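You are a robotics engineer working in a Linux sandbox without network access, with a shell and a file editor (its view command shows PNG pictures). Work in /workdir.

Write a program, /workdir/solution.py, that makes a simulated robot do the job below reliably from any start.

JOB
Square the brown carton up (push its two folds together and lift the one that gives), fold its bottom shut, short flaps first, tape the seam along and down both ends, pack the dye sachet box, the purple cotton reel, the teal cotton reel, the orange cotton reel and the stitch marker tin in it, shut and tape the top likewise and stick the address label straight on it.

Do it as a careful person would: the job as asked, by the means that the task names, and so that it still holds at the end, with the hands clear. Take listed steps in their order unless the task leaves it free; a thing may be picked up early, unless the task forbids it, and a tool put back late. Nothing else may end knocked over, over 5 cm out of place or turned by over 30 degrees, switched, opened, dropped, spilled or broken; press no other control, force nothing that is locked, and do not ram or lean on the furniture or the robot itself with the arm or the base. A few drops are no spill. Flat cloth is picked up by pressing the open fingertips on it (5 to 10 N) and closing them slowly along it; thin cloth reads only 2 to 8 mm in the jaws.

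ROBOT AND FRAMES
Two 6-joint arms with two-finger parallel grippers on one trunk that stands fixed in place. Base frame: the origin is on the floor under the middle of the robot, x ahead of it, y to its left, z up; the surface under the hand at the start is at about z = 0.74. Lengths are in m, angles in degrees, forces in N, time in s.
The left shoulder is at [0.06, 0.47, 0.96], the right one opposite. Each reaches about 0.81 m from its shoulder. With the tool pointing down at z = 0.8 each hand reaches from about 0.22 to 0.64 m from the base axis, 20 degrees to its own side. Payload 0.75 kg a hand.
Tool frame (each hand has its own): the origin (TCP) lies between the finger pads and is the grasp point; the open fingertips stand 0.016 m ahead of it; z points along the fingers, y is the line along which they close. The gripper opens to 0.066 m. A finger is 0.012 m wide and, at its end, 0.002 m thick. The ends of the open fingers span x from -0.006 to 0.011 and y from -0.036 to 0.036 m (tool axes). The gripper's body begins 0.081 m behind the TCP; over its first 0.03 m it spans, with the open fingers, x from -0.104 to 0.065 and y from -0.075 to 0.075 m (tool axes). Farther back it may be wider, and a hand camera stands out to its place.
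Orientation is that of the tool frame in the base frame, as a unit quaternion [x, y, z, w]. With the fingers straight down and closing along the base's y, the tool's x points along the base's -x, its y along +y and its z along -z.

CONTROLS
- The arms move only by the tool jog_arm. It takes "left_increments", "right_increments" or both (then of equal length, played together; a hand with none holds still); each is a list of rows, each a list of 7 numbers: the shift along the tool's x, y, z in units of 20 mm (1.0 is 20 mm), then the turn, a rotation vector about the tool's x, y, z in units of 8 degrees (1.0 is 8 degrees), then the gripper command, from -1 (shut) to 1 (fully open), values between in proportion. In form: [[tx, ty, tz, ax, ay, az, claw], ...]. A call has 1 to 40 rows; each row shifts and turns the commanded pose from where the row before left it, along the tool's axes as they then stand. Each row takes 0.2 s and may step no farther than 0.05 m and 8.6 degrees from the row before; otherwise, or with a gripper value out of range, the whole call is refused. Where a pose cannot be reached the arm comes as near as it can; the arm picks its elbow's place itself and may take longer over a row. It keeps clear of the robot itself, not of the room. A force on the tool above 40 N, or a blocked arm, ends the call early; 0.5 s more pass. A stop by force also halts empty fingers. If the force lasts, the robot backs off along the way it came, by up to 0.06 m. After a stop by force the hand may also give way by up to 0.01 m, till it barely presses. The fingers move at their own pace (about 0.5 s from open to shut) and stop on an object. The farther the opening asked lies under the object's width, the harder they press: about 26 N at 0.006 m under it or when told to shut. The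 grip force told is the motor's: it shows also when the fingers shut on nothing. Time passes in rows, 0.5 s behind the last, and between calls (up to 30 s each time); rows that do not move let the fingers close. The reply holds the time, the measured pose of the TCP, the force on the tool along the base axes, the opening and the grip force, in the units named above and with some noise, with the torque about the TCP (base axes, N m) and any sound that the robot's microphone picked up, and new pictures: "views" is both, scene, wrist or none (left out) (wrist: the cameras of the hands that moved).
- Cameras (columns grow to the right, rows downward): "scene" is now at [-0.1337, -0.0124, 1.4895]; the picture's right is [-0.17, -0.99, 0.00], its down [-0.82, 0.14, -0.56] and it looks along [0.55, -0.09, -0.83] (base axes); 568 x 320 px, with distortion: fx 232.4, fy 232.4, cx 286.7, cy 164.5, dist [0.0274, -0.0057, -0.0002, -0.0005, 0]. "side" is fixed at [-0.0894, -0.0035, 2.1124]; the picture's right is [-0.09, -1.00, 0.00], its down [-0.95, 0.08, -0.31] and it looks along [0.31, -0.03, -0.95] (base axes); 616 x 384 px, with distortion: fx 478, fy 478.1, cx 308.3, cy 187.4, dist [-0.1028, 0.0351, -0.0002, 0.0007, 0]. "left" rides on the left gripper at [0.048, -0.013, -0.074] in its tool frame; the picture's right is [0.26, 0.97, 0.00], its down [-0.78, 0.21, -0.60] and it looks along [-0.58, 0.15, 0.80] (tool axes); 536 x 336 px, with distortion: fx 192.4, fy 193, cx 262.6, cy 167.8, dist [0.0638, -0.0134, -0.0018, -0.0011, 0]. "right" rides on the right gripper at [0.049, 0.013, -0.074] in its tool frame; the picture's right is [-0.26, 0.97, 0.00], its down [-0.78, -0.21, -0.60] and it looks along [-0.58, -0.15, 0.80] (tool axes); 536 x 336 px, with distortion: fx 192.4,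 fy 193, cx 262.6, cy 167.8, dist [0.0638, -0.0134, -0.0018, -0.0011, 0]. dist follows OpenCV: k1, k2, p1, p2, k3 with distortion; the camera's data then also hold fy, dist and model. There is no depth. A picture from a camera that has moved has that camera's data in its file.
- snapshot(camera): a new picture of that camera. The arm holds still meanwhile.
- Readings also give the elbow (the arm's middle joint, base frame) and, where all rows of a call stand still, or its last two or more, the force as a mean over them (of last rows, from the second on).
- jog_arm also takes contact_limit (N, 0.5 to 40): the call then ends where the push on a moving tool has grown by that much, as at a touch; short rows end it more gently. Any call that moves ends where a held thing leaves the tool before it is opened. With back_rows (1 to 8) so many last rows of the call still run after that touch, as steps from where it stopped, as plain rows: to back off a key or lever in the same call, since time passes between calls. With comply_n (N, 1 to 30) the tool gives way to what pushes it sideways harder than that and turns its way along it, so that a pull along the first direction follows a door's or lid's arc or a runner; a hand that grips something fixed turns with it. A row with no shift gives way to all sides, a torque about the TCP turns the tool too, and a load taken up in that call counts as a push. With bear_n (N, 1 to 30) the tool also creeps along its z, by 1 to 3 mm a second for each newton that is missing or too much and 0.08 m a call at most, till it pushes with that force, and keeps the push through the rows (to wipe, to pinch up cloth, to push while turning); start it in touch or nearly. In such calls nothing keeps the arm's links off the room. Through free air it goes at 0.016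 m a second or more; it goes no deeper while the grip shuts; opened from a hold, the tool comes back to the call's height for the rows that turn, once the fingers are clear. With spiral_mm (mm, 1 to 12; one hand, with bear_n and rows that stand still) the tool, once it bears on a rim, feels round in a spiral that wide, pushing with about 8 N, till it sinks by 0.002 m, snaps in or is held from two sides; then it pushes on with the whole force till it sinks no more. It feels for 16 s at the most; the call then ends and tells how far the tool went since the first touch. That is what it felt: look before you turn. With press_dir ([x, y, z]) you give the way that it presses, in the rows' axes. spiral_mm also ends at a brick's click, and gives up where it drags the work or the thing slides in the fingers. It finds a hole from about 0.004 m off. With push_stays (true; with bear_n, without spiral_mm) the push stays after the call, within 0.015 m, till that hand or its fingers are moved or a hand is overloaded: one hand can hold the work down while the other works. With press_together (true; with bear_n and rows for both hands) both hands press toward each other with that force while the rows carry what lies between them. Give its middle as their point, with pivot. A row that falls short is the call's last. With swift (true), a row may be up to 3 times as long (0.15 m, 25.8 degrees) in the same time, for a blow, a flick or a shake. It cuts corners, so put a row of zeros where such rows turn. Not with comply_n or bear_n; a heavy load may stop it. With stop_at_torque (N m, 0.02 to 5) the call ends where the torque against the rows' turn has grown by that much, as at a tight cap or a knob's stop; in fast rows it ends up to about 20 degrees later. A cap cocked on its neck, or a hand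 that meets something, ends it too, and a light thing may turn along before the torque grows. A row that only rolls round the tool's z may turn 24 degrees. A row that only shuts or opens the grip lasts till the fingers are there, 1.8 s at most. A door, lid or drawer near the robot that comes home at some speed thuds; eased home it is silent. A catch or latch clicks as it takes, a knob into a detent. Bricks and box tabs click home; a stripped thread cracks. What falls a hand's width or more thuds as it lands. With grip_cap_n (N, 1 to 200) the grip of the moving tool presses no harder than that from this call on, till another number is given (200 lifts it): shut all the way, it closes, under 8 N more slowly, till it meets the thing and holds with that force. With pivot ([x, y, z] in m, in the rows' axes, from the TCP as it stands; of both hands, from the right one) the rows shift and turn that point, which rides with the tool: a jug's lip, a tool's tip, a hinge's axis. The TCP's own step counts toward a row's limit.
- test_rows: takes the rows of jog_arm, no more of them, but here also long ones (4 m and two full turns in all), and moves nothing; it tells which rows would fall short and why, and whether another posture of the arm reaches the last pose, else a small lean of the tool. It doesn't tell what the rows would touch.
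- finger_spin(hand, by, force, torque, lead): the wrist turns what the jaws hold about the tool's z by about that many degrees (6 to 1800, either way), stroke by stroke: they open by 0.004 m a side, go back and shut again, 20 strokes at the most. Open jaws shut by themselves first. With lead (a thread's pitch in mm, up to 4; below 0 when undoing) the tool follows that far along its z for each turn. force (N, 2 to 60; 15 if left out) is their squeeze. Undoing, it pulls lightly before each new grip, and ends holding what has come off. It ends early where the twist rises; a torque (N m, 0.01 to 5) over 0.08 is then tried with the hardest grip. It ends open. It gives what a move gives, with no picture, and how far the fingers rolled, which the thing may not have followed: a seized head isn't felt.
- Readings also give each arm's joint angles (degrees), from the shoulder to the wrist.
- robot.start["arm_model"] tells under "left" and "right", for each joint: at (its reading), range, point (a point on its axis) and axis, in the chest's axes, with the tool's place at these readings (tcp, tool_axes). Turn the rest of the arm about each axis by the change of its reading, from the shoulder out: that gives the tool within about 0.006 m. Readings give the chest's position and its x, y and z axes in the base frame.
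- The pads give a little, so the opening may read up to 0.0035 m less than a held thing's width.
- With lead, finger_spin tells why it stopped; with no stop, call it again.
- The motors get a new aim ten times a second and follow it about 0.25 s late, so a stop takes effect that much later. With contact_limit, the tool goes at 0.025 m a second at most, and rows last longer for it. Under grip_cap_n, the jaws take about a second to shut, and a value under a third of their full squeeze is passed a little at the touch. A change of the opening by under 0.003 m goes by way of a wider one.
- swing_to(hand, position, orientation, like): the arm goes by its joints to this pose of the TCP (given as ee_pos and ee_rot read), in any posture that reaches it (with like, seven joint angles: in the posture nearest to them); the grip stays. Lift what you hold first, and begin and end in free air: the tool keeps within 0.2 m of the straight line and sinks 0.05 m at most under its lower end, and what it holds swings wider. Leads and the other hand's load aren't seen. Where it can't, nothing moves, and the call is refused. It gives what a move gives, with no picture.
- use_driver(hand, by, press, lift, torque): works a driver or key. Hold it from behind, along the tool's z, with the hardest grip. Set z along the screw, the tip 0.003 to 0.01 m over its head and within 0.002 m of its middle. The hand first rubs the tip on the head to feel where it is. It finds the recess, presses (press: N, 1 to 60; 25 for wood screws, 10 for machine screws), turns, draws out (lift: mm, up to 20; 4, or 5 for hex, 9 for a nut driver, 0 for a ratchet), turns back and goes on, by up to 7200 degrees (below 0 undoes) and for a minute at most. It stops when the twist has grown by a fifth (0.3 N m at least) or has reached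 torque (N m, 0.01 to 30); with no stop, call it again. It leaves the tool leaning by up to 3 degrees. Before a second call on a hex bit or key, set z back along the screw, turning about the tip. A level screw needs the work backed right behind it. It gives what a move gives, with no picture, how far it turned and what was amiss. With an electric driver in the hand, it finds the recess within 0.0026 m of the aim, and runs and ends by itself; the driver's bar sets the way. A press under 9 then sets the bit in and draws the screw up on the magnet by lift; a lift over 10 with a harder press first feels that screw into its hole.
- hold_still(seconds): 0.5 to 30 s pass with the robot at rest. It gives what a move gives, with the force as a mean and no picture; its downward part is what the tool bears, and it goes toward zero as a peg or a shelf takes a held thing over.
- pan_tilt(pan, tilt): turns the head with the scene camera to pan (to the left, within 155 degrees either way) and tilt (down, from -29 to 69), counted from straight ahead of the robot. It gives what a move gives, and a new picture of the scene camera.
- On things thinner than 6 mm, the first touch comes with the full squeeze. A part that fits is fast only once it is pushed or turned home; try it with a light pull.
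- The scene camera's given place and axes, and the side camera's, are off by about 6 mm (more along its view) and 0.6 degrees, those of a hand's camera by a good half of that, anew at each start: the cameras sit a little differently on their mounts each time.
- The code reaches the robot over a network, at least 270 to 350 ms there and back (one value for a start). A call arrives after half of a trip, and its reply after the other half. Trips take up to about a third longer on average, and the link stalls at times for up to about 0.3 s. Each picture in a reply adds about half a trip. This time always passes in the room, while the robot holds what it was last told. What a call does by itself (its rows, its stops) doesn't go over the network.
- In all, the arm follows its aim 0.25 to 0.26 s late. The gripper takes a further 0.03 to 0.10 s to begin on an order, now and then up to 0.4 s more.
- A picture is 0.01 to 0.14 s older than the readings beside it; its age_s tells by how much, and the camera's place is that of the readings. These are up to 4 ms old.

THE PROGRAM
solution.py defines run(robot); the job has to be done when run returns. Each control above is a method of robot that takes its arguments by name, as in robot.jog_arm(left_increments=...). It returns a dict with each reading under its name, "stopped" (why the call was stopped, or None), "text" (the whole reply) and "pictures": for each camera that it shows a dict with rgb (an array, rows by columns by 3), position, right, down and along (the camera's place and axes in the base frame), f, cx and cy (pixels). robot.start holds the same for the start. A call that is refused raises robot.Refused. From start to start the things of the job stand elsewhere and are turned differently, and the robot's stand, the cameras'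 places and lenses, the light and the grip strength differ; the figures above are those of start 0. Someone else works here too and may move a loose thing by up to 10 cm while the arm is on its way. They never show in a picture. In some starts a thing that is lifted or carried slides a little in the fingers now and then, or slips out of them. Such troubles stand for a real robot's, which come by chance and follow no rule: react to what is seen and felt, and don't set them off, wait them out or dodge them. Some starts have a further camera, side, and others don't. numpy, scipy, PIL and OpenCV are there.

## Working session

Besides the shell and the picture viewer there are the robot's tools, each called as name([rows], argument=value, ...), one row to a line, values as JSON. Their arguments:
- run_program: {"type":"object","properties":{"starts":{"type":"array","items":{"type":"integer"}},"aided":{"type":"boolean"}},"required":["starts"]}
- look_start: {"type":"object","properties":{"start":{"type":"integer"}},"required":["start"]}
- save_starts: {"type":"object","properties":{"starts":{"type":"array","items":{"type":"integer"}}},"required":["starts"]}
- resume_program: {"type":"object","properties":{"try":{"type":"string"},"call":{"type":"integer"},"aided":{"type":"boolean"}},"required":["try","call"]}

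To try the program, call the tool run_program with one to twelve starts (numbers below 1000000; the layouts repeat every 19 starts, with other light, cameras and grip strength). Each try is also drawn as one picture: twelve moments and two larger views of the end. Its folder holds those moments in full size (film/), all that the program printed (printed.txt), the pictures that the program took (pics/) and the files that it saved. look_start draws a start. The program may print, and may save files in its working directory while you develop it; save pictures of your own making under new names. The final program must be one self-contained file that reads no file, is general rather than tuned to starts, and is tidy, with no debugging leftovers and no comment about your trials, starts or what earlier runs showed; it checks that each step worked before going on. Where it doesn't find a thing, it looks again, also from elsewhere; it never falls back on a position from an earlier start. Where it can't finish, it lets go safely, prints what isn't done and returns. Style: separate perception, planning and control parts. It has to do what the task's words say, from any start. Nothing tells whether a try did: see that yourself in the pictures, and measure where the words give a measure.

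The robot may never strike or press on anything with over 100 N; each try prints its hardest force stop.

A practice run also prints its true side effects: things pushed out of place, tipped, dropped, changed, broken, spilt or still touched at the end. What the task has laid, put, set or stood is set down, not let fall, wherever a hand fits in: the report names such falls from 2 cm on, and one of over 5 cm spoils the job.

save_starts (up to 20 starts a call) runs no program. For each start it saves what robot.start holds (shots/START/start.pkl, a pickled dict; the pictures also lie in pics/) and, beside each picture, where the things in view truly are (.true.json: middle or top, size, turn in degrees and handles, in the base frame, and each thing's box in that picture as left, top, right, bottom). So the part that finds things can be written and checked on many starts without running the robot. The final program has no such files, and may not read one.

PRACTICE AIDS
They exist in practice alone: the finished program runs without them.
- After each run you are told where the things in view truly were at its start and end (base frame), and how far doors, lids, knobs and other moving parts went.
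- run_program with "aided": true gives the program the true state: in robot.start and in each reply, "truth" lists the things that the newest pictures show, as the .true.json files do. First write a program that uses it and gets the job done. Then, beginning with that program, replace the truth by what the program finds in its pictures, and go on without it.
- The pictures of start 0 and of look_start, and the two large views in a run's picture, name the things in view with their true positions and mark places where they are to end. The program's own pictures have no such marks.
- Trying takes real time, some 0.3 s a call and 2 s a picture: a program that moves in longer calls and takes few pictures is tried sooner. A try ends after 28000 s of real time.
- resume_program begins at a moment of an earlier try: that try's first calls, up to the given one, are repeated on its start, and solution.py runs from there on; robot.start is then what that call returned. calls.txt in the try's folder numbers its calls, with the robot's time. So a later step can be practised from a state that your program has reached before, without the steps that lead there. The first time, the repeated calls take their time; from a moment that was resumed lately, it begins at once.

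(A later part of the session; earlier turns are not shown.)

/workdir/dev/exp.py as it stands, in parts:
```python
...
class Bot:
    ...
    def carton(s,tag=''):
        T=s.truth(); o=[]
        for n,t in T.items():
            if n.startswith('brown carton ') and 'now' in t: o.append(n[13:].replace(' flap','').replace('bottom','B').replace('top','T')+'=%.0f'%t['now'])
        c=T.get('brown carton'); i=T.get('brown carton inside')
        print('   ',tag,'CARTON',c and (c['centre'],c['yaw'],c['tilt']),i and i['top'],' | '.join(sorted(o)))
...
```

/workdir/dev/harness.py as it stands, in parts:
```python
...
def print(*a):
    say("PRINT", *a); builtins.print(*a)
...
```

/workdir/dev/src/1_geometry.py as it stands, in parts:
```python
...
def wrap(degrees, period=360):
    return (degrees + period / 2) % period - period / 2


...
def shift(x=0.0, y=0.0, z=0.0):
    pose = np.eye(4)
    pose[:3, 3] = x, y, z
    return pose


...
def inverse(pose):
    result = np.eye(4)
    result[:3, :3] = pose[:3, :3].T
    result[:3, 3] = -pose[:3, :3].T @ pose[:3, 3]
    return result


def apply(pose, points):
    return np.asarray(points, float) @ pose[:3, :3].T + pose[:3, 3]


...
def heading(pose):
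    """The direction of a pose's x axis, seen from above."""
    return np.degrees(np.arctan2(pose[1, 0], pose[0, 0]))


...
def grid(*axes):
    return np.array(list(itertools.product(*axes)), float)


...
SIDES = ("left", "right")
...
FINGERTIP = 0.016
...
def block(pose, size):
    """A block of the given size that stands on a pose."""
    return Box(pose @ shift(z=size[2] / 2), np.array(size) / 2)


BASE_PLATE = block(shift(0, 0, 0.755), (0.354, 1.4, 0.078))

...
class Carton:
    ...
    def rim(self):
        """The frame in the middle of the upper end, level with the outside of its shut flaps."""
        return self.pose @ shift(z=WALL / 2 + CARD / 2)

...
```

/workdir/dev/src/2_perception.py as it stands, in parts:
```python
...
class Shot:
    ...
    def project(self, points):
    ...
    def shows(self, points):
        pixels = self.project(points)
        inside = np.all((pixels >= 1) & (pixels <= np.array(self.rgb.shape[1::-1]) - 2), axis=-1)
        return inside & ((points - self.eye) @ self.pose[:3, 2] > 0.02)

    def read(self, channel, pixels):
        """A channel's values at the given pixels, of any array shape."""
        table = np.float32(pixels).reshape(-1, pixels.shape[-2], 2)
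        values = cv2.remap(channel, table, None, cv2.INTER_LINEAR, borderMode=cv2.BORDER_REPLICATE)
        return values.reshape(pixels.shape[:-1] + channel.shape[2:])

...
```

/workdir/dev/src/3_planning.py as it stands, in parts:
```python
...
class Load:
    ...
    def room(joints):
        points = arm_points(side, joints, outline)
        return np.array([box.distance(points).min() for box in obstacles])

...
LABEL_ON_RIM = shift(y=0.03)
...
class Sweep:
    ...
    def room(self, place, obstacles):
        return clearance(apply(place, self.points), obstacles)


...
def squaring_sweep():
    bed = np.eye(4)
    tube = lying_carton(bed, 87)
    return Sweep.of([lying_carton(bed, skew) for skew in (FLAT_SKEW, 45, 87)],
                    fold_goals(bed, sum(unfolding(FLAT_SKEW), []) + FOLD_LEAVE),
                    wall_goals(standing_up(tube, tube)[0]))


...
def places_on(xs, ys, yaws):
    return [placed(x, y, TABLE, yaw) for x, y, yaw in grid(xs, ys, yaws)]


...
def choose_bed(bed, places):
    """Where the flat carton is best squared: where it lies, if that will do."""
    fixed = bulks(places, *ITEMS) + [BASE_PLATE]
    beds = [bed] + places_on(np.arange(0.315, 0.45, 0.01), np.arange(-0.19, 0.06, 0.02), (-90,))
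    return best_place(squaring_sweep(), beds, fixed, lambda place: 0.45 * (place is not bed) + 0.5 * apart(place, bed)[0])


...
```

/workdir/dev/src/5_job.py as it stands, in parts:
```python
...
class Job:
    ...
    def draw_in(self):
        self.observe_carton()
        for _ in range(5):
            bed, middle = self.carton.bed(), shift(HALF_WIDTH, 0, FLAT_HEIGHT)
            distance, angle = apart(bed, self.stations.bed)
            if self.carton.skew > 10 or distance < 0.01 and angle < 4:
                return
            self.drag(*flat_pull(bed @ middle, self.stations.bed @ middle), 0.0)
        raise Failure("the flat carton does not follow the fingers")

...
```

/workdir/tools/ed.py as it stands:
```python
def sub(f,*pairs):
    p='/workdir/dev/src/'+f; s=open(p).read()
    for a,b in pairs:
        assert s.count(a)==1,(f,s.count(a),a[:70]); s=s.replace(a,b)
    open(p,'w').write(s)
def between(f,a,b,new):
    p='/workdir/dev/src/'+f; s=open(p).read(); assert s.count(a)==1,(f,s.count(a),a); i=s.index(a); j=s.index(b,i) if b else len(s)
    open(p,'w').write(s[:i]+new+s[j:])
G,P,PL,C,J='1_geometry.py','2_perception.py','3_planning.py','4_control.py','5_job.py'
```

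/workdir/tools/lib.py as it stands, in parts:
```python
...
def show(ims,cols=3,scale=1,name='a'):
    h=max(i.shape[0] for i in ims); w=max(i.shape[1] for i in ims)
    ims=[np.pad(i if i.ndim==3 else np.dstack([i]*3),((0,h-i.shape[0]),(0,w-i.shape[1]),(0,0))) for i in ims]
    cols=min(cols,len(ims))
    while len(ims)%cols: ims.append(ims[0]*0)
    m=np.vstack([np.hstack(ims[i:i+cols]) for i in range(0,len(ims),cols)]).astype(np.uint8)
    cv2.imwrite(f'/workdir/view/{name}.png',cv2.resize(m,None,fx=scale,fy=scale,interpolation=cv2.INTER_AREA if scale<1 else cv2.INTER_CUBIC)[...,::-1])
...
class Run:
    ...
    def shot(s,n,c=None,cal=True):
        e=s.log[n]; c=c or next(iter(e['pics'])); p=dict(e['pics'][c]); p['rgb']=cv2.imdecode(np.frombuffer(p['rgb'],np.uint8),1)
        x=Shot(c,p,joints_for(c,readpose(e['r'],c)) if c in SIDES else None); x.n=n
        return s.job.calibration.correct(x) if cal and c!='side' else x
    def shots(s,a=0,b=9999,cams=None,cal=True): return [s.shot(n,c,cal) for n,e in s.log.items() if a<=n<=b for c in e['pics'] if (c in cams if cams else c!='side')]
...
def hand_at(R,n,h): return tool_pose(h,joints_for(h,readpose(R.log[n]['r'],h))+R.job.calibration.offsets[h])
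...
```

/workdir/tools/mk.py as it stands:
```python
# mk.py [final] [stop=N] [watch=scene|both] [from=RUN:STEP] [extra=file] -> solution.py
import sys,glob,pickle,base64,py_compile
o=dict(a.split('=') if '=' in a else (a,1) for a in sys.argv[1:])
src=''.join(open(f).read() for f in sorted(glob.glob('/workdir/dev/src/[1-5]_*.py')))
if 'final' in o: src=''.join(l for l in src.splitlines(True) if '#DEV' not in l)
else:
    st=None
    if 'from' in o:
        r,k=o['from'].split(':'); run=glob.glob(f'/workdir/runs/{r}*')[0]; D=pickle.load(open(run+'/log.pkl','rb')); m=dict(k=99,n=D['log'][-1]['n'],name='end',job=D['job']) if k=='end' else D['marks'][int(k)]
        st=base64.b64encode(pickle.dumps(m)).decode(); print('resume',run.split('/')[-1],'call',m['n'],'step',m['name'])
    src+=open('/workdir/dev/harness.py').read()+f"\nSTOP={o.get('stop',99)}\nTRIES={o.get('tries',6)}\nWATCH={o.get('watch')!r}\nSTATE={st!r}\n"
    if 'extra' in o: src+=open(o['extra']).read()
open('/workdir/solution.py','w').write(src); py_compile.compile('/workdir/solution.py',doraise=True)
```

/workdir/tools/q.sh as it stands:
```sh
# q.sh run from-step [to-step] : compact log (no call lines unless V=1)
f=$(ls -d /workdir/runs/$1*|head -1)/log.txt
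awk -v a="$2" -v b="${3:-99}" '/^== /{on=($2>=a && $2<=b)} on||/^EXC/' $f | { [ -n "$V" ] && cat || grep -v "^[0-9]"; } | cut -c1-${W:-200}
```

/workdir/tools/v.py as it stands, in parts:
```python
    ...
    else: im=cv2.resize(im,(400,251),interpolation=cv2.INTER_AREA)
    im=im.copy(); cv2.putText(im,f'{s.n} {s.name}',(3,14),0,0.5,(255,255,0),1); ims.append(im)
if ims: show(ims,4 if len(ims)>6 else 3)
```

```bash
cd /workdir; cat > /tmp/a.py <<'E'
exec(open('/workdir/tools/lib.py').read())
R=Run('091_start13')
ims=[]
for n in (126,150,178,179,173,180):
    s=R.shot(n)
    im=cv2.resize(np.uint8(255*(s.rgb/255.)**0.55),None,fx=1.5,fy=1.5,interpolation=cv2.INTER_CUBIC)
    for x,z,c in ((0.177,0.833,(0,255,0)),(0.177,0.755,(0,255,0)),(0.187,0.833,(255,0,0)),(0.187,0.755,(255,0,0))):
        P=grid((x,),np.arange(-0.7,0.7,0.01),(z,)); P=P[s.shows(P)]
        for u in (s.project(P)+0.5)*1.5: im[int(u[1]):int(u[1])+2,int(u[0]):int(u[0])+2]=c
    ims.append(im)
show(ims,2)
E
python3 /tmp/a.py
```

```text
(no output)
```

View /workdir/view/a.png

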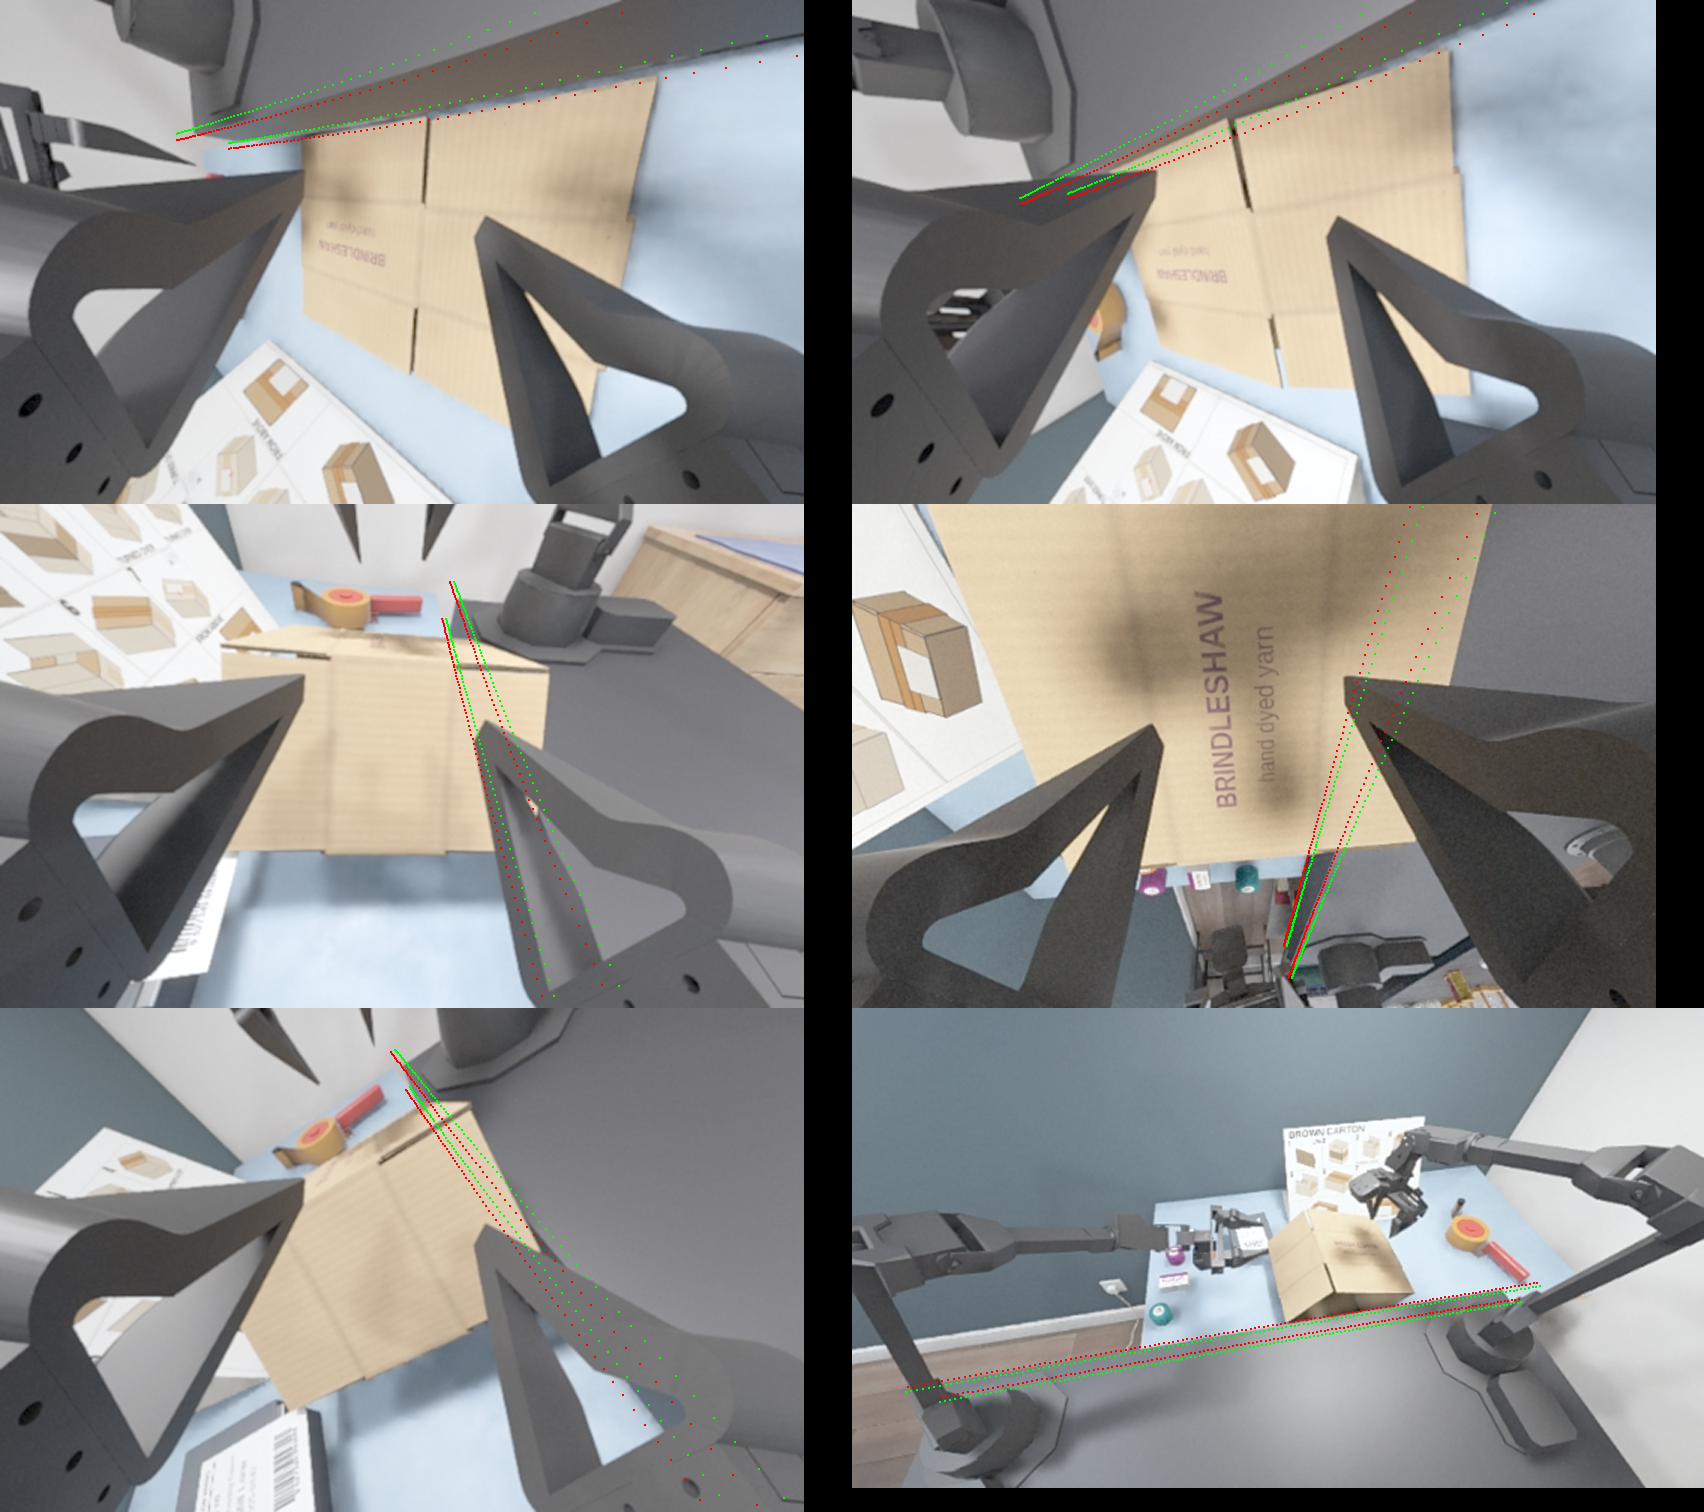

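```bash
cd /workdir; cat > /tmp/e.py <<'E'
exec(open('/workdir/tools/ed.py').read())
sub(G,("block(shift(0, 0, 0.755), (0.354, 1.4, 0.078))","block(shift(0, 0, 0.755), (0.362, 1.4, 0.075))"))
sub(PL,("places_on(np.arange(0.315, 0.45, 0.01), np.arange(-0.19, 0.06, 0.02), (-90,))","places_on(np.arange(0.325, 0.45, 0.01), np.arange(-0.21, 0.06, 0.01), (-90,))"))
sub(J,("""            if self.carton.skew > 10 or distance < 0.01 and angle < 4:
""","""            if self.carton.skew > 10 or distance < 0.01 and angle < 4 and squaring_sweep().room(bed, [BASE_PLATE]) > 0.01:
"""))
E
python3 /tmp/e.py; V=1 W=220 tools/q.sh 091_start16 15 18 | grep -v "lane\|TEXT heard\|>> roller\|before in\|None 0\|confirm"; cat runs/091_start16/printed.txt | tail
```

```text
== 15 take the label (call 515)
   askew -40 [ 0.36 -0.21] False
518 t1177 approach:1963 jog_ | r [ 0.342 -0.089  0.931] e[1 2 0] r0.2
519 t1179 approach:1964 jog_ | r [ 0.341 -0.091  0.877] e[0 1 1] r0.2
521 t1181 drag:2198 jog_ | r [ 0.341 -0.091  0.862] e[-1  1  1] r0.2
522 t1182 drag:2198 jog_ | r [ 0.34  -0.091  0.862] e[-1  1  1] r0.2
523 t1183 drag:2198 jog_ | r [ 0.34  -0.091  0.862] e[-1  0  1] r0.3
524 t1184 drag:2198 jog_ | r [ 0.34  -0.091  0.864] e[-1  0  4] r0.2
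      touch r 0.0
525 t1192 drag:2199 jog_ | r [ 0.365 -0.214  0.874] e[ 2 -1  1] r0.3
526 t1193 drag:2200 jog_ | r [ 0.364 -0.214  0.932] e[ 1 -1  1] r0.1
527 t1194 look_at:2102 jog_ | l [0.297 0.582 1.058] e[-3  2 -2] r0.5 | r [ 0.364 -0.214  0.933] e[ 1 -1  2] r0.3
   carton [ 0.3605 -0.2125  0.792 ] -42.2 91.9 [90. 90. 90. 90.]
   askew -40 [ 0.36 -0.21] True
    address label ([0.526, -0.01], 16) 0.79
537 t1224 approach:1963 jog_ | l [ 0.432 -0.028  0.879] e[-1  0 -1] r0.4 o0.0201
538 t1226 approach:1964 jog_ | l [ 0.442 -0.023  0.82 ] e[0 1 0] r0.3 o0.0201
539 t1233 take_label:2387 jog_ | l [ 0.442 -0.024  0.932] e[1 1 3] r0.3 o0.0000
== 16 stick the label on (call 539)
541 t1239 approach:1963 jog_ | r [ 0.468 -0.268  0.933] e[-1  2  2] r0.3 o0.0446
542 t1240 approach:1964 jog_ | r [ 0.468 -0.268  0.933] e[-1  2  2] r0.3 o0.0446
543 t1242 approach:1965 jog_ | r [ 0.471 -0.273  0.931] e[ 2 -2  0] r0.3 o0.0446
544 t1243 approach:1965 jog_ | r [ 0.468 -0.269  0.932] e[-1  1  1] r0.3 o0.0446
547 t1256 approach:1963 jog_ | l [ 0.354 -0.15   0.946] e[ 1  2 -2] r0.6 o0.0000
548 t1258 approach:1964 jog_ | l [ 0.354 -0.151  0.908] e[ 0  1 -1] r0.2 o0.0000
      label fit [ 0.0057 -0.0029 -0.0005 -3.0713 -0.4303 -0.0874] [18, 52] 69
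551 t1262 lay_label:2407 jog_ | l [ 0.347 -0.147  0.862] e[0 0 4] r0.8 o0.0000
552 t1266 hold_label:2414 jog_ | r [ 0.4   -0.208  0.871] e[-1  1 -1] r0.4 o0.0446
553 t1267 hold_label:2415 jog_ | r [ 0.401 -0.207  0.861] e[0 2 0] r0.4 o0.0446
554 t1268 hold_label:2415 jog_ | r [ 0.401 -0.207  0.863] e[0 2 3] r0.6 o0.0446
      touch r 4.0
555 t1270 hold_label:2416 jog_ | r [ 0.402 -0.208  0.859] e[ 1  1 -1] r0.4 F[ 0  1 19] T0.42 o0.0449
556 t1275 lay_label:2410 jog_ | l [ 0.311 -0.115  0.925] e[-1  1  3] r0.4 o0.0083
== 17 smooth the label (call 556)
558 t1280 approach:1963 jog_ | l [ 0.359 -0.168  0.92 ] e[0 2 1] r0.4 o0.0452
559 t1282 approach:1964 jog_ | l [ 0.359 -0.168  0.92 ] e[0 2 1] r0.4 o0.0452
560 t1284 hold_label:2414 jog_ | l [ 0.358 -0.169  0.873] e[-1  1  1] r0.5 o0.0452
561 t1285 hold_label:2415 jog_ | l [ 0.358 -0.17   0.868] e[-1  0  8] r0.7 o0.0446
562 t1286 hold_label:2415 jog_ | l [ 0.358 -0.171  0.87 ] e[-1  0 11] r1.0 o0.0446
      touch l 12.3
563 t1289 hold_label:2416 jog_ | l [ 0.357 -0.17   0.858] e[-2  1 -1] r1.4 F[-2  7 20] T0.61 o0.0449
564 t1295 smooth_label:2426 jog_ | l [ 0.358 -0.164  0.848] e[ -1   6 -11] r1.2 F[-3  4 20] T0.24 o0.0449
565 t1301 smooth_label:2426 jog_ | r [ 0.401 -0.208  0.873] e[0 1 0] r0.5 o0.0446
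566 t1304 smooth_label:2427 jog_ | l [ 0.362 -0.169  0.925] e[3 2 6] r0.6 o0.0452 | r [ 0.401 -0.207  0.92 ] e[ 0  2 -1] r0.2 o0.0446
567 t1305 look_at:2102 jog_ | l [ 0.361 -0.17   0.929] e[2 1 9] r0.9 | r [ 0.401 -0.208  0.92 ] e[0 1 0] r0.3
   carton [ 0.3609 -0.2125  0.792 ] -42.3 92.0 [90. 90. 90. 90.]
      label fit [  0.0385  -0.0079  -0.0001 -12.5064   0.0163  -0.1439] [84, 78, 66] 228
PRINT The label does not lie straight on the carton.
== 18 take the hands clear (call 574)
Trying again: the dye sachet box is not where it was.
Trying again: stopped in row 7 (left hand): the held thing left the tool.
The orange cotton reel has slipped from the fingers.
The label does not lie straight on the carton.
```

```bash
cd /workdir; cat > /tmp/a.py <<'E'
exec(open('/workdir/tools/lib.py').read())
R=Run('091_start16')
ims=[]
for s in R.shots(533,575):
    im=s.rgb
    if s.name=='scene':
        P=np.array([0.38,-0.18,0.85]); u=s.project(P); k=4
        im=cv2.warpAffine(im,np.array([[k,0,268-u[0]*k],[0,k,168-u[1]*k]]),(536,336),flags=cv2.INTER_CUBIC)
    im=im.copy(); cv2.putText(im,f'{s.n} {s.name}',(3,14),0,0.5,(255,255,0),1); ims.append(im)
show(ims,3)
for n in range(533,575):
    t=[t for t in R.log[n]['r'].get('truth',[]) if 'label' in t['name']] if R.log[n]['pics'] else []
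    if t: print(n,[{k:v for k,v in x.items() if k!='box'} for x in t])
E
python3 /tmp/a.py
```

```text
534 [{'name': 'address label', 'centre': [0.525, -0.014, 0.815], 'size': [0.076, 0.114, 0.0], 'yaw': -74.0, 'tilt': 0, 'foot_top_z': [0.814, 0.816]}, {'name': 'label feeder', 'centre': [0.55, -0.007, 0.777], 'size': [0.12, 0.118, 0.075], 'yaw': -74.0, 'tilt': 0, 'foot_top_z': [0.74, 0.815]}]
549 [{'name': 'address label', 'centre': [0.384, -0.196, 0.885], 'size': [0.076, 0.114, 0.0], 'yaw': -133.0, 'tilt': 28, 'foot_top_z': [0.857, 0.913]}]
550 [{'name': 'address label', 'centre': [0.384, -0.196, 0.884], 'size': [0.076, 0.114, 0.0], 'yaw': -133.0, 'tilt': 28, 'foot_top_z': [0.856, 0.913]}]
569 [{'name': 'address label', 'centre': [0.401, -0.225, 0.845], 'size': [0.076, 0.114, 0.0], 'yaw': -146.0, 'tilt': 1, 'foot_top_z': [0.844, 0.846]}]
570 [{'name': 'address label', 'centre': [0.401, -0.225, 0.845], 'size': [0.076, 0.114, 0.0], 'yaw': -146.0, 'tilt': 1, 'foot_top_z': [0.844, 0.846]}]
571 [{'name': 'address label', 'centre': [0.401, -0.225, 0.845], 'size': [0.076, 0.114, 0.0], 'yaw': -146.0, 'tilt': 1, 'foot_top_z': [0.844, 0.846]}]
572 [{'name': 'address label', 'centre': [0.401, -0.225, 0.845], 'size': [0.076, 0.114, 0.0], 'yaw': -146.0, 'tilt': 1, 'foot_top_z': [0.844, 0.846]}]
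573 [{'name': 'address label', 'centre': [0.401, -0.225, 0.845], 'size': [0.076, 0.114, 0.0], 'yaw': -146.0, 'tilt': 1, 'foot_top_z': [0.844, 0.846]}]
574 [{'name': 'address label', 'centre': [0.401, -0.225, 0.845], 'size': [0.076, 0.114, 0.0], 'yaw': -146.0, 'tilt': 1, 'foot_top_z': [0.844, 0.846]}]
```

View /workdir/view/a.png

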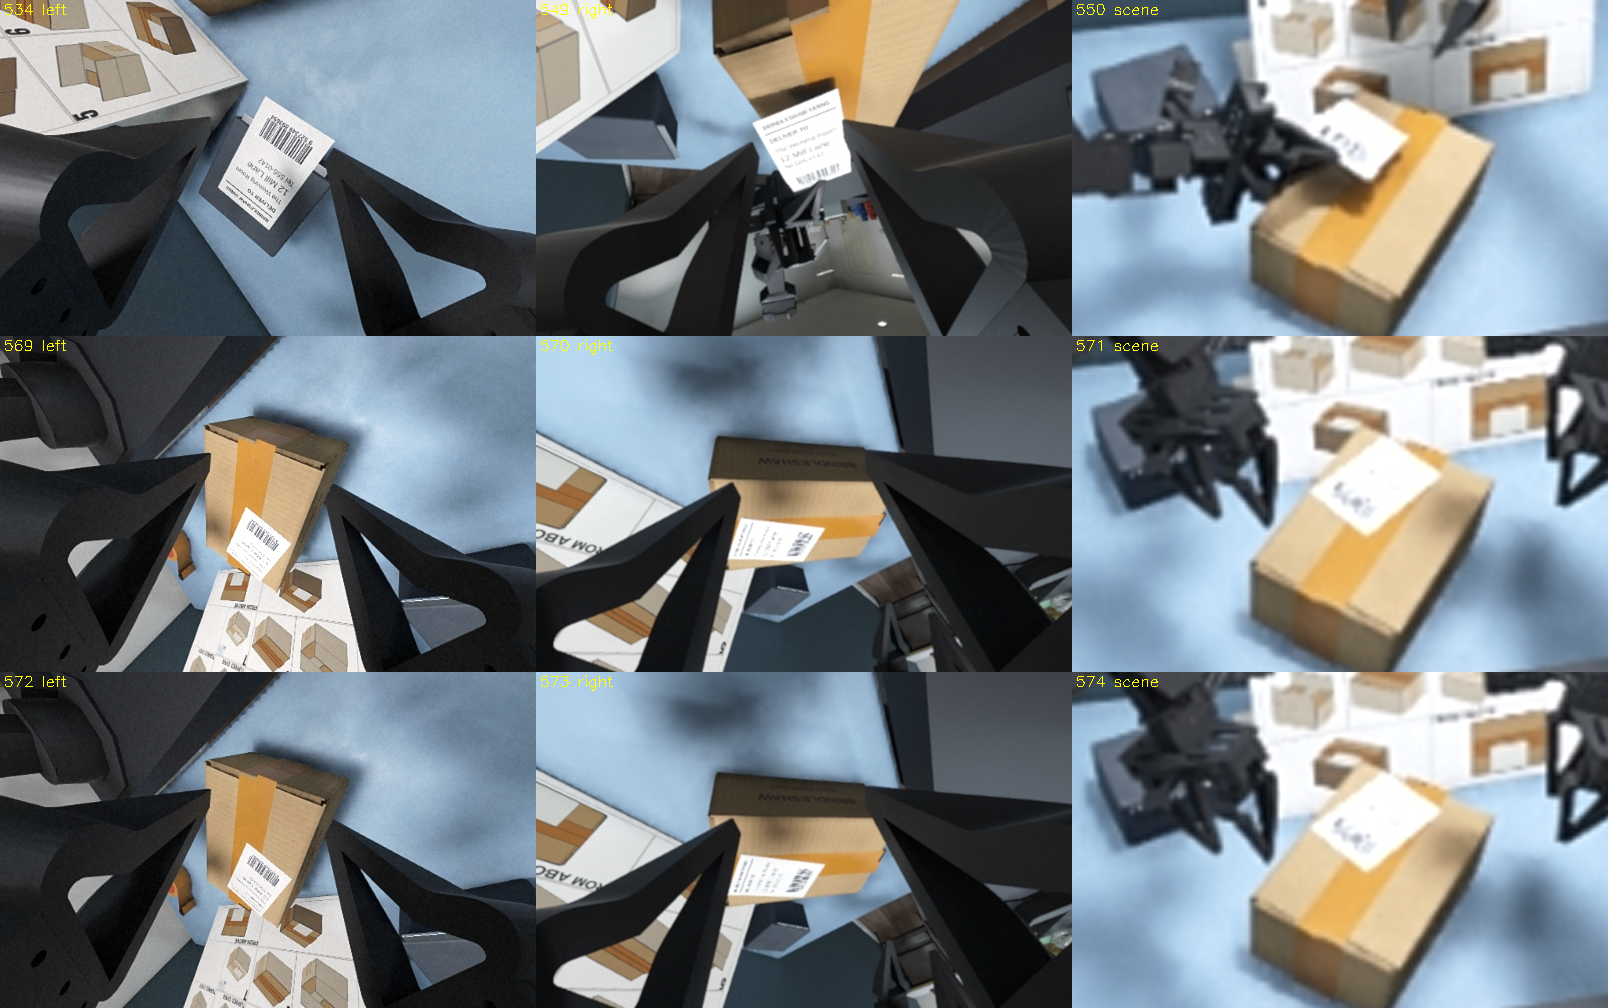

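```bash
cd /workdir; for d in runs/0{73,78,83,91}*; do a=$(grep "askew" $d/log.txt | tail -1 | cut -c1-14); [ -n "$a" ] && echo $(basename $d) $a $(grep "label fit" $d/log.txt | sed 's/ *label fit//; s/\].*/]/' | tr -s ' ') $(awk '/^== .* stick/{on=1} on&&/touch/' $d/log.txt); done; cat dev/x_fine.py; python3 tools/mk.py tries=1 from=091_start16:16 stop=17 watch=both extra=dev/x_fine.py
```

```text
073_start0 askew 0 [ 0 [-0.005 -0.0015 -0.0001 -0.0475 -5.0121] [-0.0031 -0.0004 0. -0.4504 0.0056] touch r 2.1 touch l 2.3
073_start10 askew 0 [ 0 [ 0.003 0.0005 -0.0009 1.0494 -2.4593] [ 0.0041 0.0019 0. -0.1715 -0.0148] touch r 3.6 touch l 1.6
073_start13 askew -40 [ [-0.0012 0. 0.0004 7.1703 -5.3646] [ 0.0016 -0.0036 0. -8.0342 -0.1664] touch r 2.7 touch l 1.4
073_start15 askew 0 [ 0 [ 0.0014 -0.0027 -0.0007 0.4099 -4.3864] [ 0.0004 -0.0006 0. 0.3952 -0.1475] touch r -0.3 touch l 3.4
078_start1 askew 0 [ 0 [-0.0016 -0.0039 0.001 0.376 -0.1206 -5.3522] [ 0.0022 -0.0017 0.0001 2.0063 -0.0367 -0.1645] touch r 3.0 touch l 4.8
078_start2 askew 0 [ 0 [-0.0018 -0.0002 -0.0013 1.0589 0.1223 -2.2744] [-0.0024 0.0023 0. 0.8501 -0.0177 -0.0642] touch r 2.8 touch l 3.2
078_start6 askew 0 [ 0 [-0.0004 0.0003 0.0008 0.4456 0.4032 -4.282 ] [ 0.001 -0.0002 0. 0.3196 0.0151 -0.0482] touch r 3.5 touch l 2.7
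078_start7 askew 0 [ 0 [-0.0019 0.0037 0.0001 -1.0955 0.1552 -4.3263] [-0.0003 0.0039 0.0001 -0.0026 -0.0299 -0.0986] touch r 2.5 touch l 2.3
083_start11 askew 0 [ 0 [-0.0011 -0.0013 -0.0011 1.1376 0.3409 -3.8121] [-0.002 -0.0015 0. 0.5904 0.0052 -0.1148] touch r 3.6 touch l 2.7
083_start12 askew 0 [ 0 [ 0.0046 -0.0018 -0.0011 0.3104 0.5771 -2.6743] [ 0.0031 0.0008 -0. -0.1595 0.0151 -0.1174] touch r 2.6 touch l 2.8
083_start14 askew 0 [ 0 [-0.0005 -0.0001 0.0003 0.5163 0.2322 -2.589 ] [-0.0012 -0.002 -0. -0.1432 -0.0036 -0.0295] touch r 1.9 touch l 4.3
083_start5 askew 0 [ 0 [ 0.0027 0.005 0.0008 0.3819 0.0188 -4.7995] [ 0.0032 -0.0006 -0. 0.0533 -0.002 -0.1334] touch r -0.5 touch l 4.4
083_start8 askew 0 [ 0 [ 0.0032 0.0013 -0.0008 1.413 0.269 -3.8915] [ 0.0036 0.0036 0. 1.3483 -0.0148 0.0088] touch r 1.7 touch l 3.2
091_start16 askew -40 [ [ 0.0057 -0.0029 -0.0005 -3.0713 -0.4303 -0.0874] [ 0.0385 -0.0079 -0.0001 -12.5064 0.0163 -0.1439] touch r 4.0 touch l 12.3
091_start17 askew 0 [ 0 [-0.0027 -0.0015 0.0005 0.8442 0.3954 -6.1594] [-0.0014 -0.0009 0. 0.7499 -0.0489 -0.1178] touch r 3.5 touch l 3.5
091_start18 askew 0 [ 0 [-0.0021 0.0029 0.0006 0.8222 -0.1344 -4.305 ] [-0.0027 -0.0001 0.0001 -0.3265 -0.026 -0.046 ] touch r 2.8 touch l 3.4
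091_start21 askew 0 [ 0 [-0.0002 0.0025 -0.0001 0.6632 0.1198 -3.4316] [-0.0013 0.0013 0. 0.9446 -0.0223 -0.0739] touch r 3.0 touch l 3.2
091_start3 askew -10 [ [-0.006 -0.0012 0.0014 -1.4381 -0.4817 -5.079 ] [-0.0041 -0.002 0. -1.5876 0.0161 -0.1224] touch r 3.4 touch l 2.1
091_start9 askew 0 [ 0 [-0.0039 0.0023 -0.0002 0.7791 0.0273 -4.8389] [-0.0036 0.0035 0.0001 0.421 -0.0398 -0.0699] touch r 2.8 touch l 0.2
def extra(job):
    job.let_go(); job.take_stock()
    job.persist(job.erect, 3)
resume 091_start16 call 539 step stick the label on
```

```bash
cd /workdir; echo "CALL_ROWS = 5" > dev/x_fine.py; python3 tools/mk.py tries=1 from=091_start16:16 stop=18 watch=both extra=dev/x_fine.py
```

```text
resume 091_start16 call 539 step stick the label on
```

resume_program(try="091_start16", call=539, aided=true)

```text
start 16: the program ran to its end; ended at 1369 s after 71 calls; force stops 0; side effects: none; picture: runs/092_start16/film.png
truly, at the start (base frame, m): brown carton middle [0.343, -0.254, 0.742], turned -86.0 degrees; dye sachet box middle [0.274, 0.121, 0.755], turned -52.0 degrees; brown carton inside top [0.299, -0.257, 0.818], turned -86.0 degrees; purple cotton reel middle [0.356, -0.051, 0.761], turned 141.0 degrees; teal cotton reel middle [0.42, 0.211, 0.761], turned 5.0 degrees; orange cotton reel middle [0.364, 0.099, 0.761], turned 16.0 degrees; stitch marker tin middle [0.263, -0.082, 0.753], turned 171.0 degrees; address label middle [0.525, -0.014, 0.815], turned -74.0 degrees; brown carton back wall middle [0.353, -0.404, 0.751], turned to 178.0 degrees (shut 90.0, open 0.0); brown carton back top flap middle [0.442, -0.398, 0.751], turned to 0.0 degrees (shut 90.0, open 0.0); brown carton left wall middle [0.341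, -0.219, 0.748], turned to 2.0 degrees (shut 90.0, open 0.0); brown carton front top flap middle [0.432, -0.248, 0.742], turned to 0.0 degrees (shut 90.0, open 0.0); brown carton left top flap middle [0.426, -0.213, 0.748], turned to 0.0 degrees (shut 90.0, open 0.0); brown carton back bottom flap middle [0.264, -0.409, 0.751], turned to 0.0 degrees (shut 90.0, open 0.0); brown carton front bottom flap middle [0.255, -0.26, 0.742], turned to 0.0 degrees (shut 90.0, open 0.0); brown carton left bottom flap middle [0.256, -0.225, 0.748], turned to 0.0 degrees (shut 90.0, open 0.0)
truly, at the end (base frame, m): brown carton middle [0.405, -0.156, 0.792], turned -42.0 degrees; dye sachet box middle [0.316, -0.222, 0.761], turned -132.0 degrees; brown carton inside top [0.353, -0.213, 0.748], turned -42.0 degrees; purple cotton reel middle [0.345, -0.263, 0.767], turned 98.0 degrees; teal cotton reel middle [0.384, -0.215, 0.767], turned 55.0 degrees; orange cotton reel middle [0.371, -0.163, 0.767], turned 140.0 degrees; stitch marker tin middle [0.374, -0.192, 0.801], turned -19.0 degrees; address label middle [0.379, -0.197, 0.845], turned -135.0 degrees; brown carton left top flap middle [0.301, -0.164, 0.83], turned to 103.9 degrees (shut 90.0, open 0.0); brown carton back top flap middle [0.332, -0.246, 0.843], turned to 90.5 degrees (shut 90.0, open 0.0); brown carton front top flap middle [0.379, -0.184, 0.843], turned to 90.7 degrees (shut 90.0, open 0.0); brown carton back wall middle [0.306, -0.274, 0.792], turned to 92.5 degrees (shut 90.0, open 0.0); brown carton left wall middle [0.273, -0.14, 0.792], turned to 87.5 degrees (shut 90.0, open 0.0); brown carton right top flap middle [0.41, -0.266, 0.83], turned to 103.8 degrees (shut 90.0, open 0.0); brown carton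 right wall middle [0.438, -0.29, 0.792], turned to 87.5 degrees (shut 90.0, open 0.0); brown carton left bottom flap middle [0.302, -0.164, 0.745], turned to 89.7 degrees (shut 90.0, open 0.0)
truly, parts that move: brown carton back wall turns from 90 (shut) to 0 (open) degrees: 178 at the start, 45 to 178 on the way, 92.5 at the end; brown carton back top flap turns from 90 (shut) to 0 (open) degrees: 0 at the start, -78.6 to 90.7 on the way, 90.5 at the end; brown carton left wall turns from 90 (shut) to 0 (open) degrees: 2 at the start, 2 to 135.1 on the way, 87.5 at the end; brown carton front top flap turns from 90 (shut) to 0 (open) degrees: 0 at the start, -74.3 to 90.7 on the way, 90.7 at the end; brown carton left top flap turns from 90 (shut) to 0 (open) degrees: 0 at the start, 0 to 172 on the way, 103.9 at the end; brown carton back bottom flap turns from 90 (shut) to 0 (open) degrees: 0 at the start, 0 to 90.7 on the way, 90 at the end; brown carton front bottom flap turns from 90 (shut) to 0 (open) degrees: 0 at the start, 0 to 90.7 on the way, 90.1 at the end; brown carton left bottom flap turns from 90 (shut) to 0 (open) degrees: 0 at the start, 0 to 172 on the way, 89.7 at the end
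```

```bash
cd /workdir; cat > tools/lab.py <<'E'
exec(open('/workdir/tools/lib.py').read())
R=Run(sys.argv[1]); rim=R.job.carton.rim; F=rim@LABEL_ON_RIM; last=None
for n,e in R.log.items():
    t=[t for t in e['r'].get('truth',[]) if t['name']=='address label'] if e['pics'] else []
    if t and any(w in str(e['where']) for w in ('lay_label','smooth_label','hold_label')):
        t=t[0]; row=(*np.round(apply(inverse(F),t['centre'])*1000).astype(int).tolist(), round(wrap(t['yaw']+90-heading(F))), t['tilt'], [round((z-F[2,3])*1000) for z in t['foot_top_z']])
        tips={h:np.round(apply(inverse(F)@hand_at(R,n,h),(0,0,FINGERTIP))*1000).astype(int) for h in SIDES}
        if row!=last or len(sys.argv)>2: print(n,e['where'][0],row,tips['left'],tips['right'])
        last=row
E
python3 tools/lab.py 092 all; grep "touch\|label fit" runs/092*/log.txt
```

```text
545 approach:1963 (-34, 202, 69, 58, 28, [42, 96]) [-53 169  86] [108   0  74]
546 approach:1964 (-34, 202, 69, 58, 28, [42, 97]) [-53 169  86] [108   0  74]
557 approach:1963 (6, -2, 79, -1, 28, [51, 108]) [-35   2  98] [108   0  73]
558 approach:1964 (5, -2, 41, -1, 31, [11, 70]) [-35   1  61] [108   0  73]
559 look:1990 (6, -2, 42, -1, 28, [14, 70]) [-35   1  61] [108   0  73]
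560 look:1990 (6, -2, 42, -1, 28, [14, 70]) [-35   1  61] [108   0  73]
561 lay_label:2407 (6, -1, 23, -1, 22, [0, 45]) [-38   3  35] [108   0  73]
562 lay_label:2407 (3, -6, 13, -3, 15, [0, 26]) [-43   0  13] [108   0  73]
563 lay_label:2407 (4, -6, 13, -3, 15, [0, 25]) [-42   0  11] [108   0  73]
564 hold_label:2414 (4, -6, 13, -3, 16, [0, 25]) [-42   0  11] [63  0 72]
565 hold_label:2414 (4, -6, 13, -3, 16, [0, 26]) [-42   0  11] [17  0 65]
566 hold_label:2414 (4, -6, 13, -3, 16, [0, 26]) [-42   0  11] [16 -1 17]
567 hold_label:2415 (4, -6, 13, -3, 16, [0, 26]) [-42   0  11] [16 -1  9]
568 hold_label:2415 (4, -6, 13, -3, 16, [0, 26]) [-42   0  11] [16  0  8]
569 hold_label:2415 (4, -6, 13, -3, 15, [0, 25]) [-42   0  11] [16  0  8]
570 hold_label:2416 (4, -6, 13, -2, 15, [0, 25]) [-42   0  11] [16  1  7]
571 hold_label:2416 (4, -6, 12, -2, 15, [0, 25]) [-42   0  11] [16  0  7]
572 lay_label:2410 (2, -6, 3, -3, 1, [0, 6]) [-56   0  15] [16  0  5]
573 lay_label:2410 (2, -6, 3, -3, 1, [0, 6]) [-79   1  25] [16  0  5]
574 lay_label:2410 (2, -6, 3, -3, 1, [0, 5]) [-89   0  51] [16  0  5]
575 lay_label:2410 (2, -6, 3, -3, 1, [0, 5]) [-92  -1  73] [16  0  5]
579 approach:1963 (2, -6, 2, -3, 1, [0, 5]) [-19   0  67] [16  0  5]
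580 approach:1964 (2, -6, 2, -3, 1, [0, 4]) [-19   0  67] [16  0  5]
581 approach:1965 (2, -6, 2, -3, 1, [0, 4]) [-20   0  63] [16  0  5]
582 hold_label:2414 (2, -6, 2, -3, 1, [0, 4]) [-21   0  23] [16  0  5]
583 hold_label:2414 (2, -6, 2, -3, 1, [0, 4]) [-21   0  14] [16  0  5]
584 hold_label:2415 (2, -6, 1, -3, 1, [0, 2]) [-21   0   7] [16  0  5]
585 hold_label:2415 (2, -6, 1, -3, 1, [0, 2]) [-20  -1   6] [16  0  5]
586 hold_label:2416 (2, -6, 1, -3, 1, [0, 2]) [-19  -2   6] [16  0  4]
587 hold_label:2416 (2, -6, 1, -3, 1, [0, 2]) [-19  -3   6] [16  0  4]
588 smooth_label:2426 (2, -6, 1, -3, 1, [0, 2]) [-19  -2   6] [16  0  4]
589 smooth_label:2426 (2, -6, 1, -3, 1, [0, 2]) [-45   6   6] [16  0  5]
590 smooth_label:2426 (2, -6, 1, -3, 1, [0, 2]) [-59  -1  21] [16  0  5]
591 smooth_label:2426 (2, -6, 1, -3, 1, [0, 2]) [-30   1  16] [16  0  5]
592 smooth_label:2426 (2, -6, 1, -3, 1, [0, 2]) [-20   1   6] [16  0  4]
593 smooth_label:2426 (3, -6, 1, -3, 1, [0, 2]) [-20   1   6] [16 -1  4]
594 smooth_label:2426 (3, -6, 1, -3, 1, [0, 2]) [-20   1   6] [16 -1  4]
595 smooth_label:2426 (3, -6, 1, -3, 1, [0, 2]) [-20   1   6] [42 -1  5]
596 smooth_label:2426 (3, -6, 1, -3, 1, [0, 2]) [-20   1   6] [61  0 21]
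597 smooth_label:2426 (3, -6, 1, -3, 1, [0, 2]) [-20   1   6] [30  1 22]
598 smooth_label:2426 (3, -6, 1, -3, 1, [0, 2]) [-20   1   6] [18  1 21]
599 smooth_label:2427 (3, -6, 1, -3, 1, [0, 2]) [-21   3   9] [18  1 21]
600 smooth_label:2427 (3, -6, 1, -3, 1, [0, 2]) [-19   2  58] [17  1 57]
601 smooth_label:2427 (3, -6, 1, -3, 1, [0, 2]) [-19   2  69] [17  0 69]
608 look:1990 (3, -6, 1, -3, 1, [0, 2]) [-130   39   91] [  60 -165   87]
609 look:1990 (3, -6, 1, -3, 1, [0, 2]) [-130   39   91] [  60 -165   87]
610 look:1990 (3, -6, 1, -3, 1, [0, 2]) [-130   39   91] [  60 -165   87]
      label fit [ 0.0057 -0.0026 -0.0003 -2.7315 -0.4715 -0.7742] [20, 50] 68
      touch r 4.2
      touch l 2.2
      label fit [ 0.0043 -0.002  -0.0001 -2.574  -0.0038 -0.0576] [88, 83, 60] 231
```

```bash
cd /workdir; cat > /tmp/a.py <<'E'
exec(open('/workdir/tools/lib.py').read())
R=Run('092')
ims=[]
for n in (563,566,571,572,583,586):
  for s in R.shots(n,n):
    im=s.rgb
    if s.name=='scene':
        continue
    im=im.copy(); cv2.putText(im,f'{s.n} {s.name}',(3,14),0,0.5,(255,255,0),1); ims.append(im)
show(ims,3)
E
python3 /tmp/a.py
```

```text
(no output)
```

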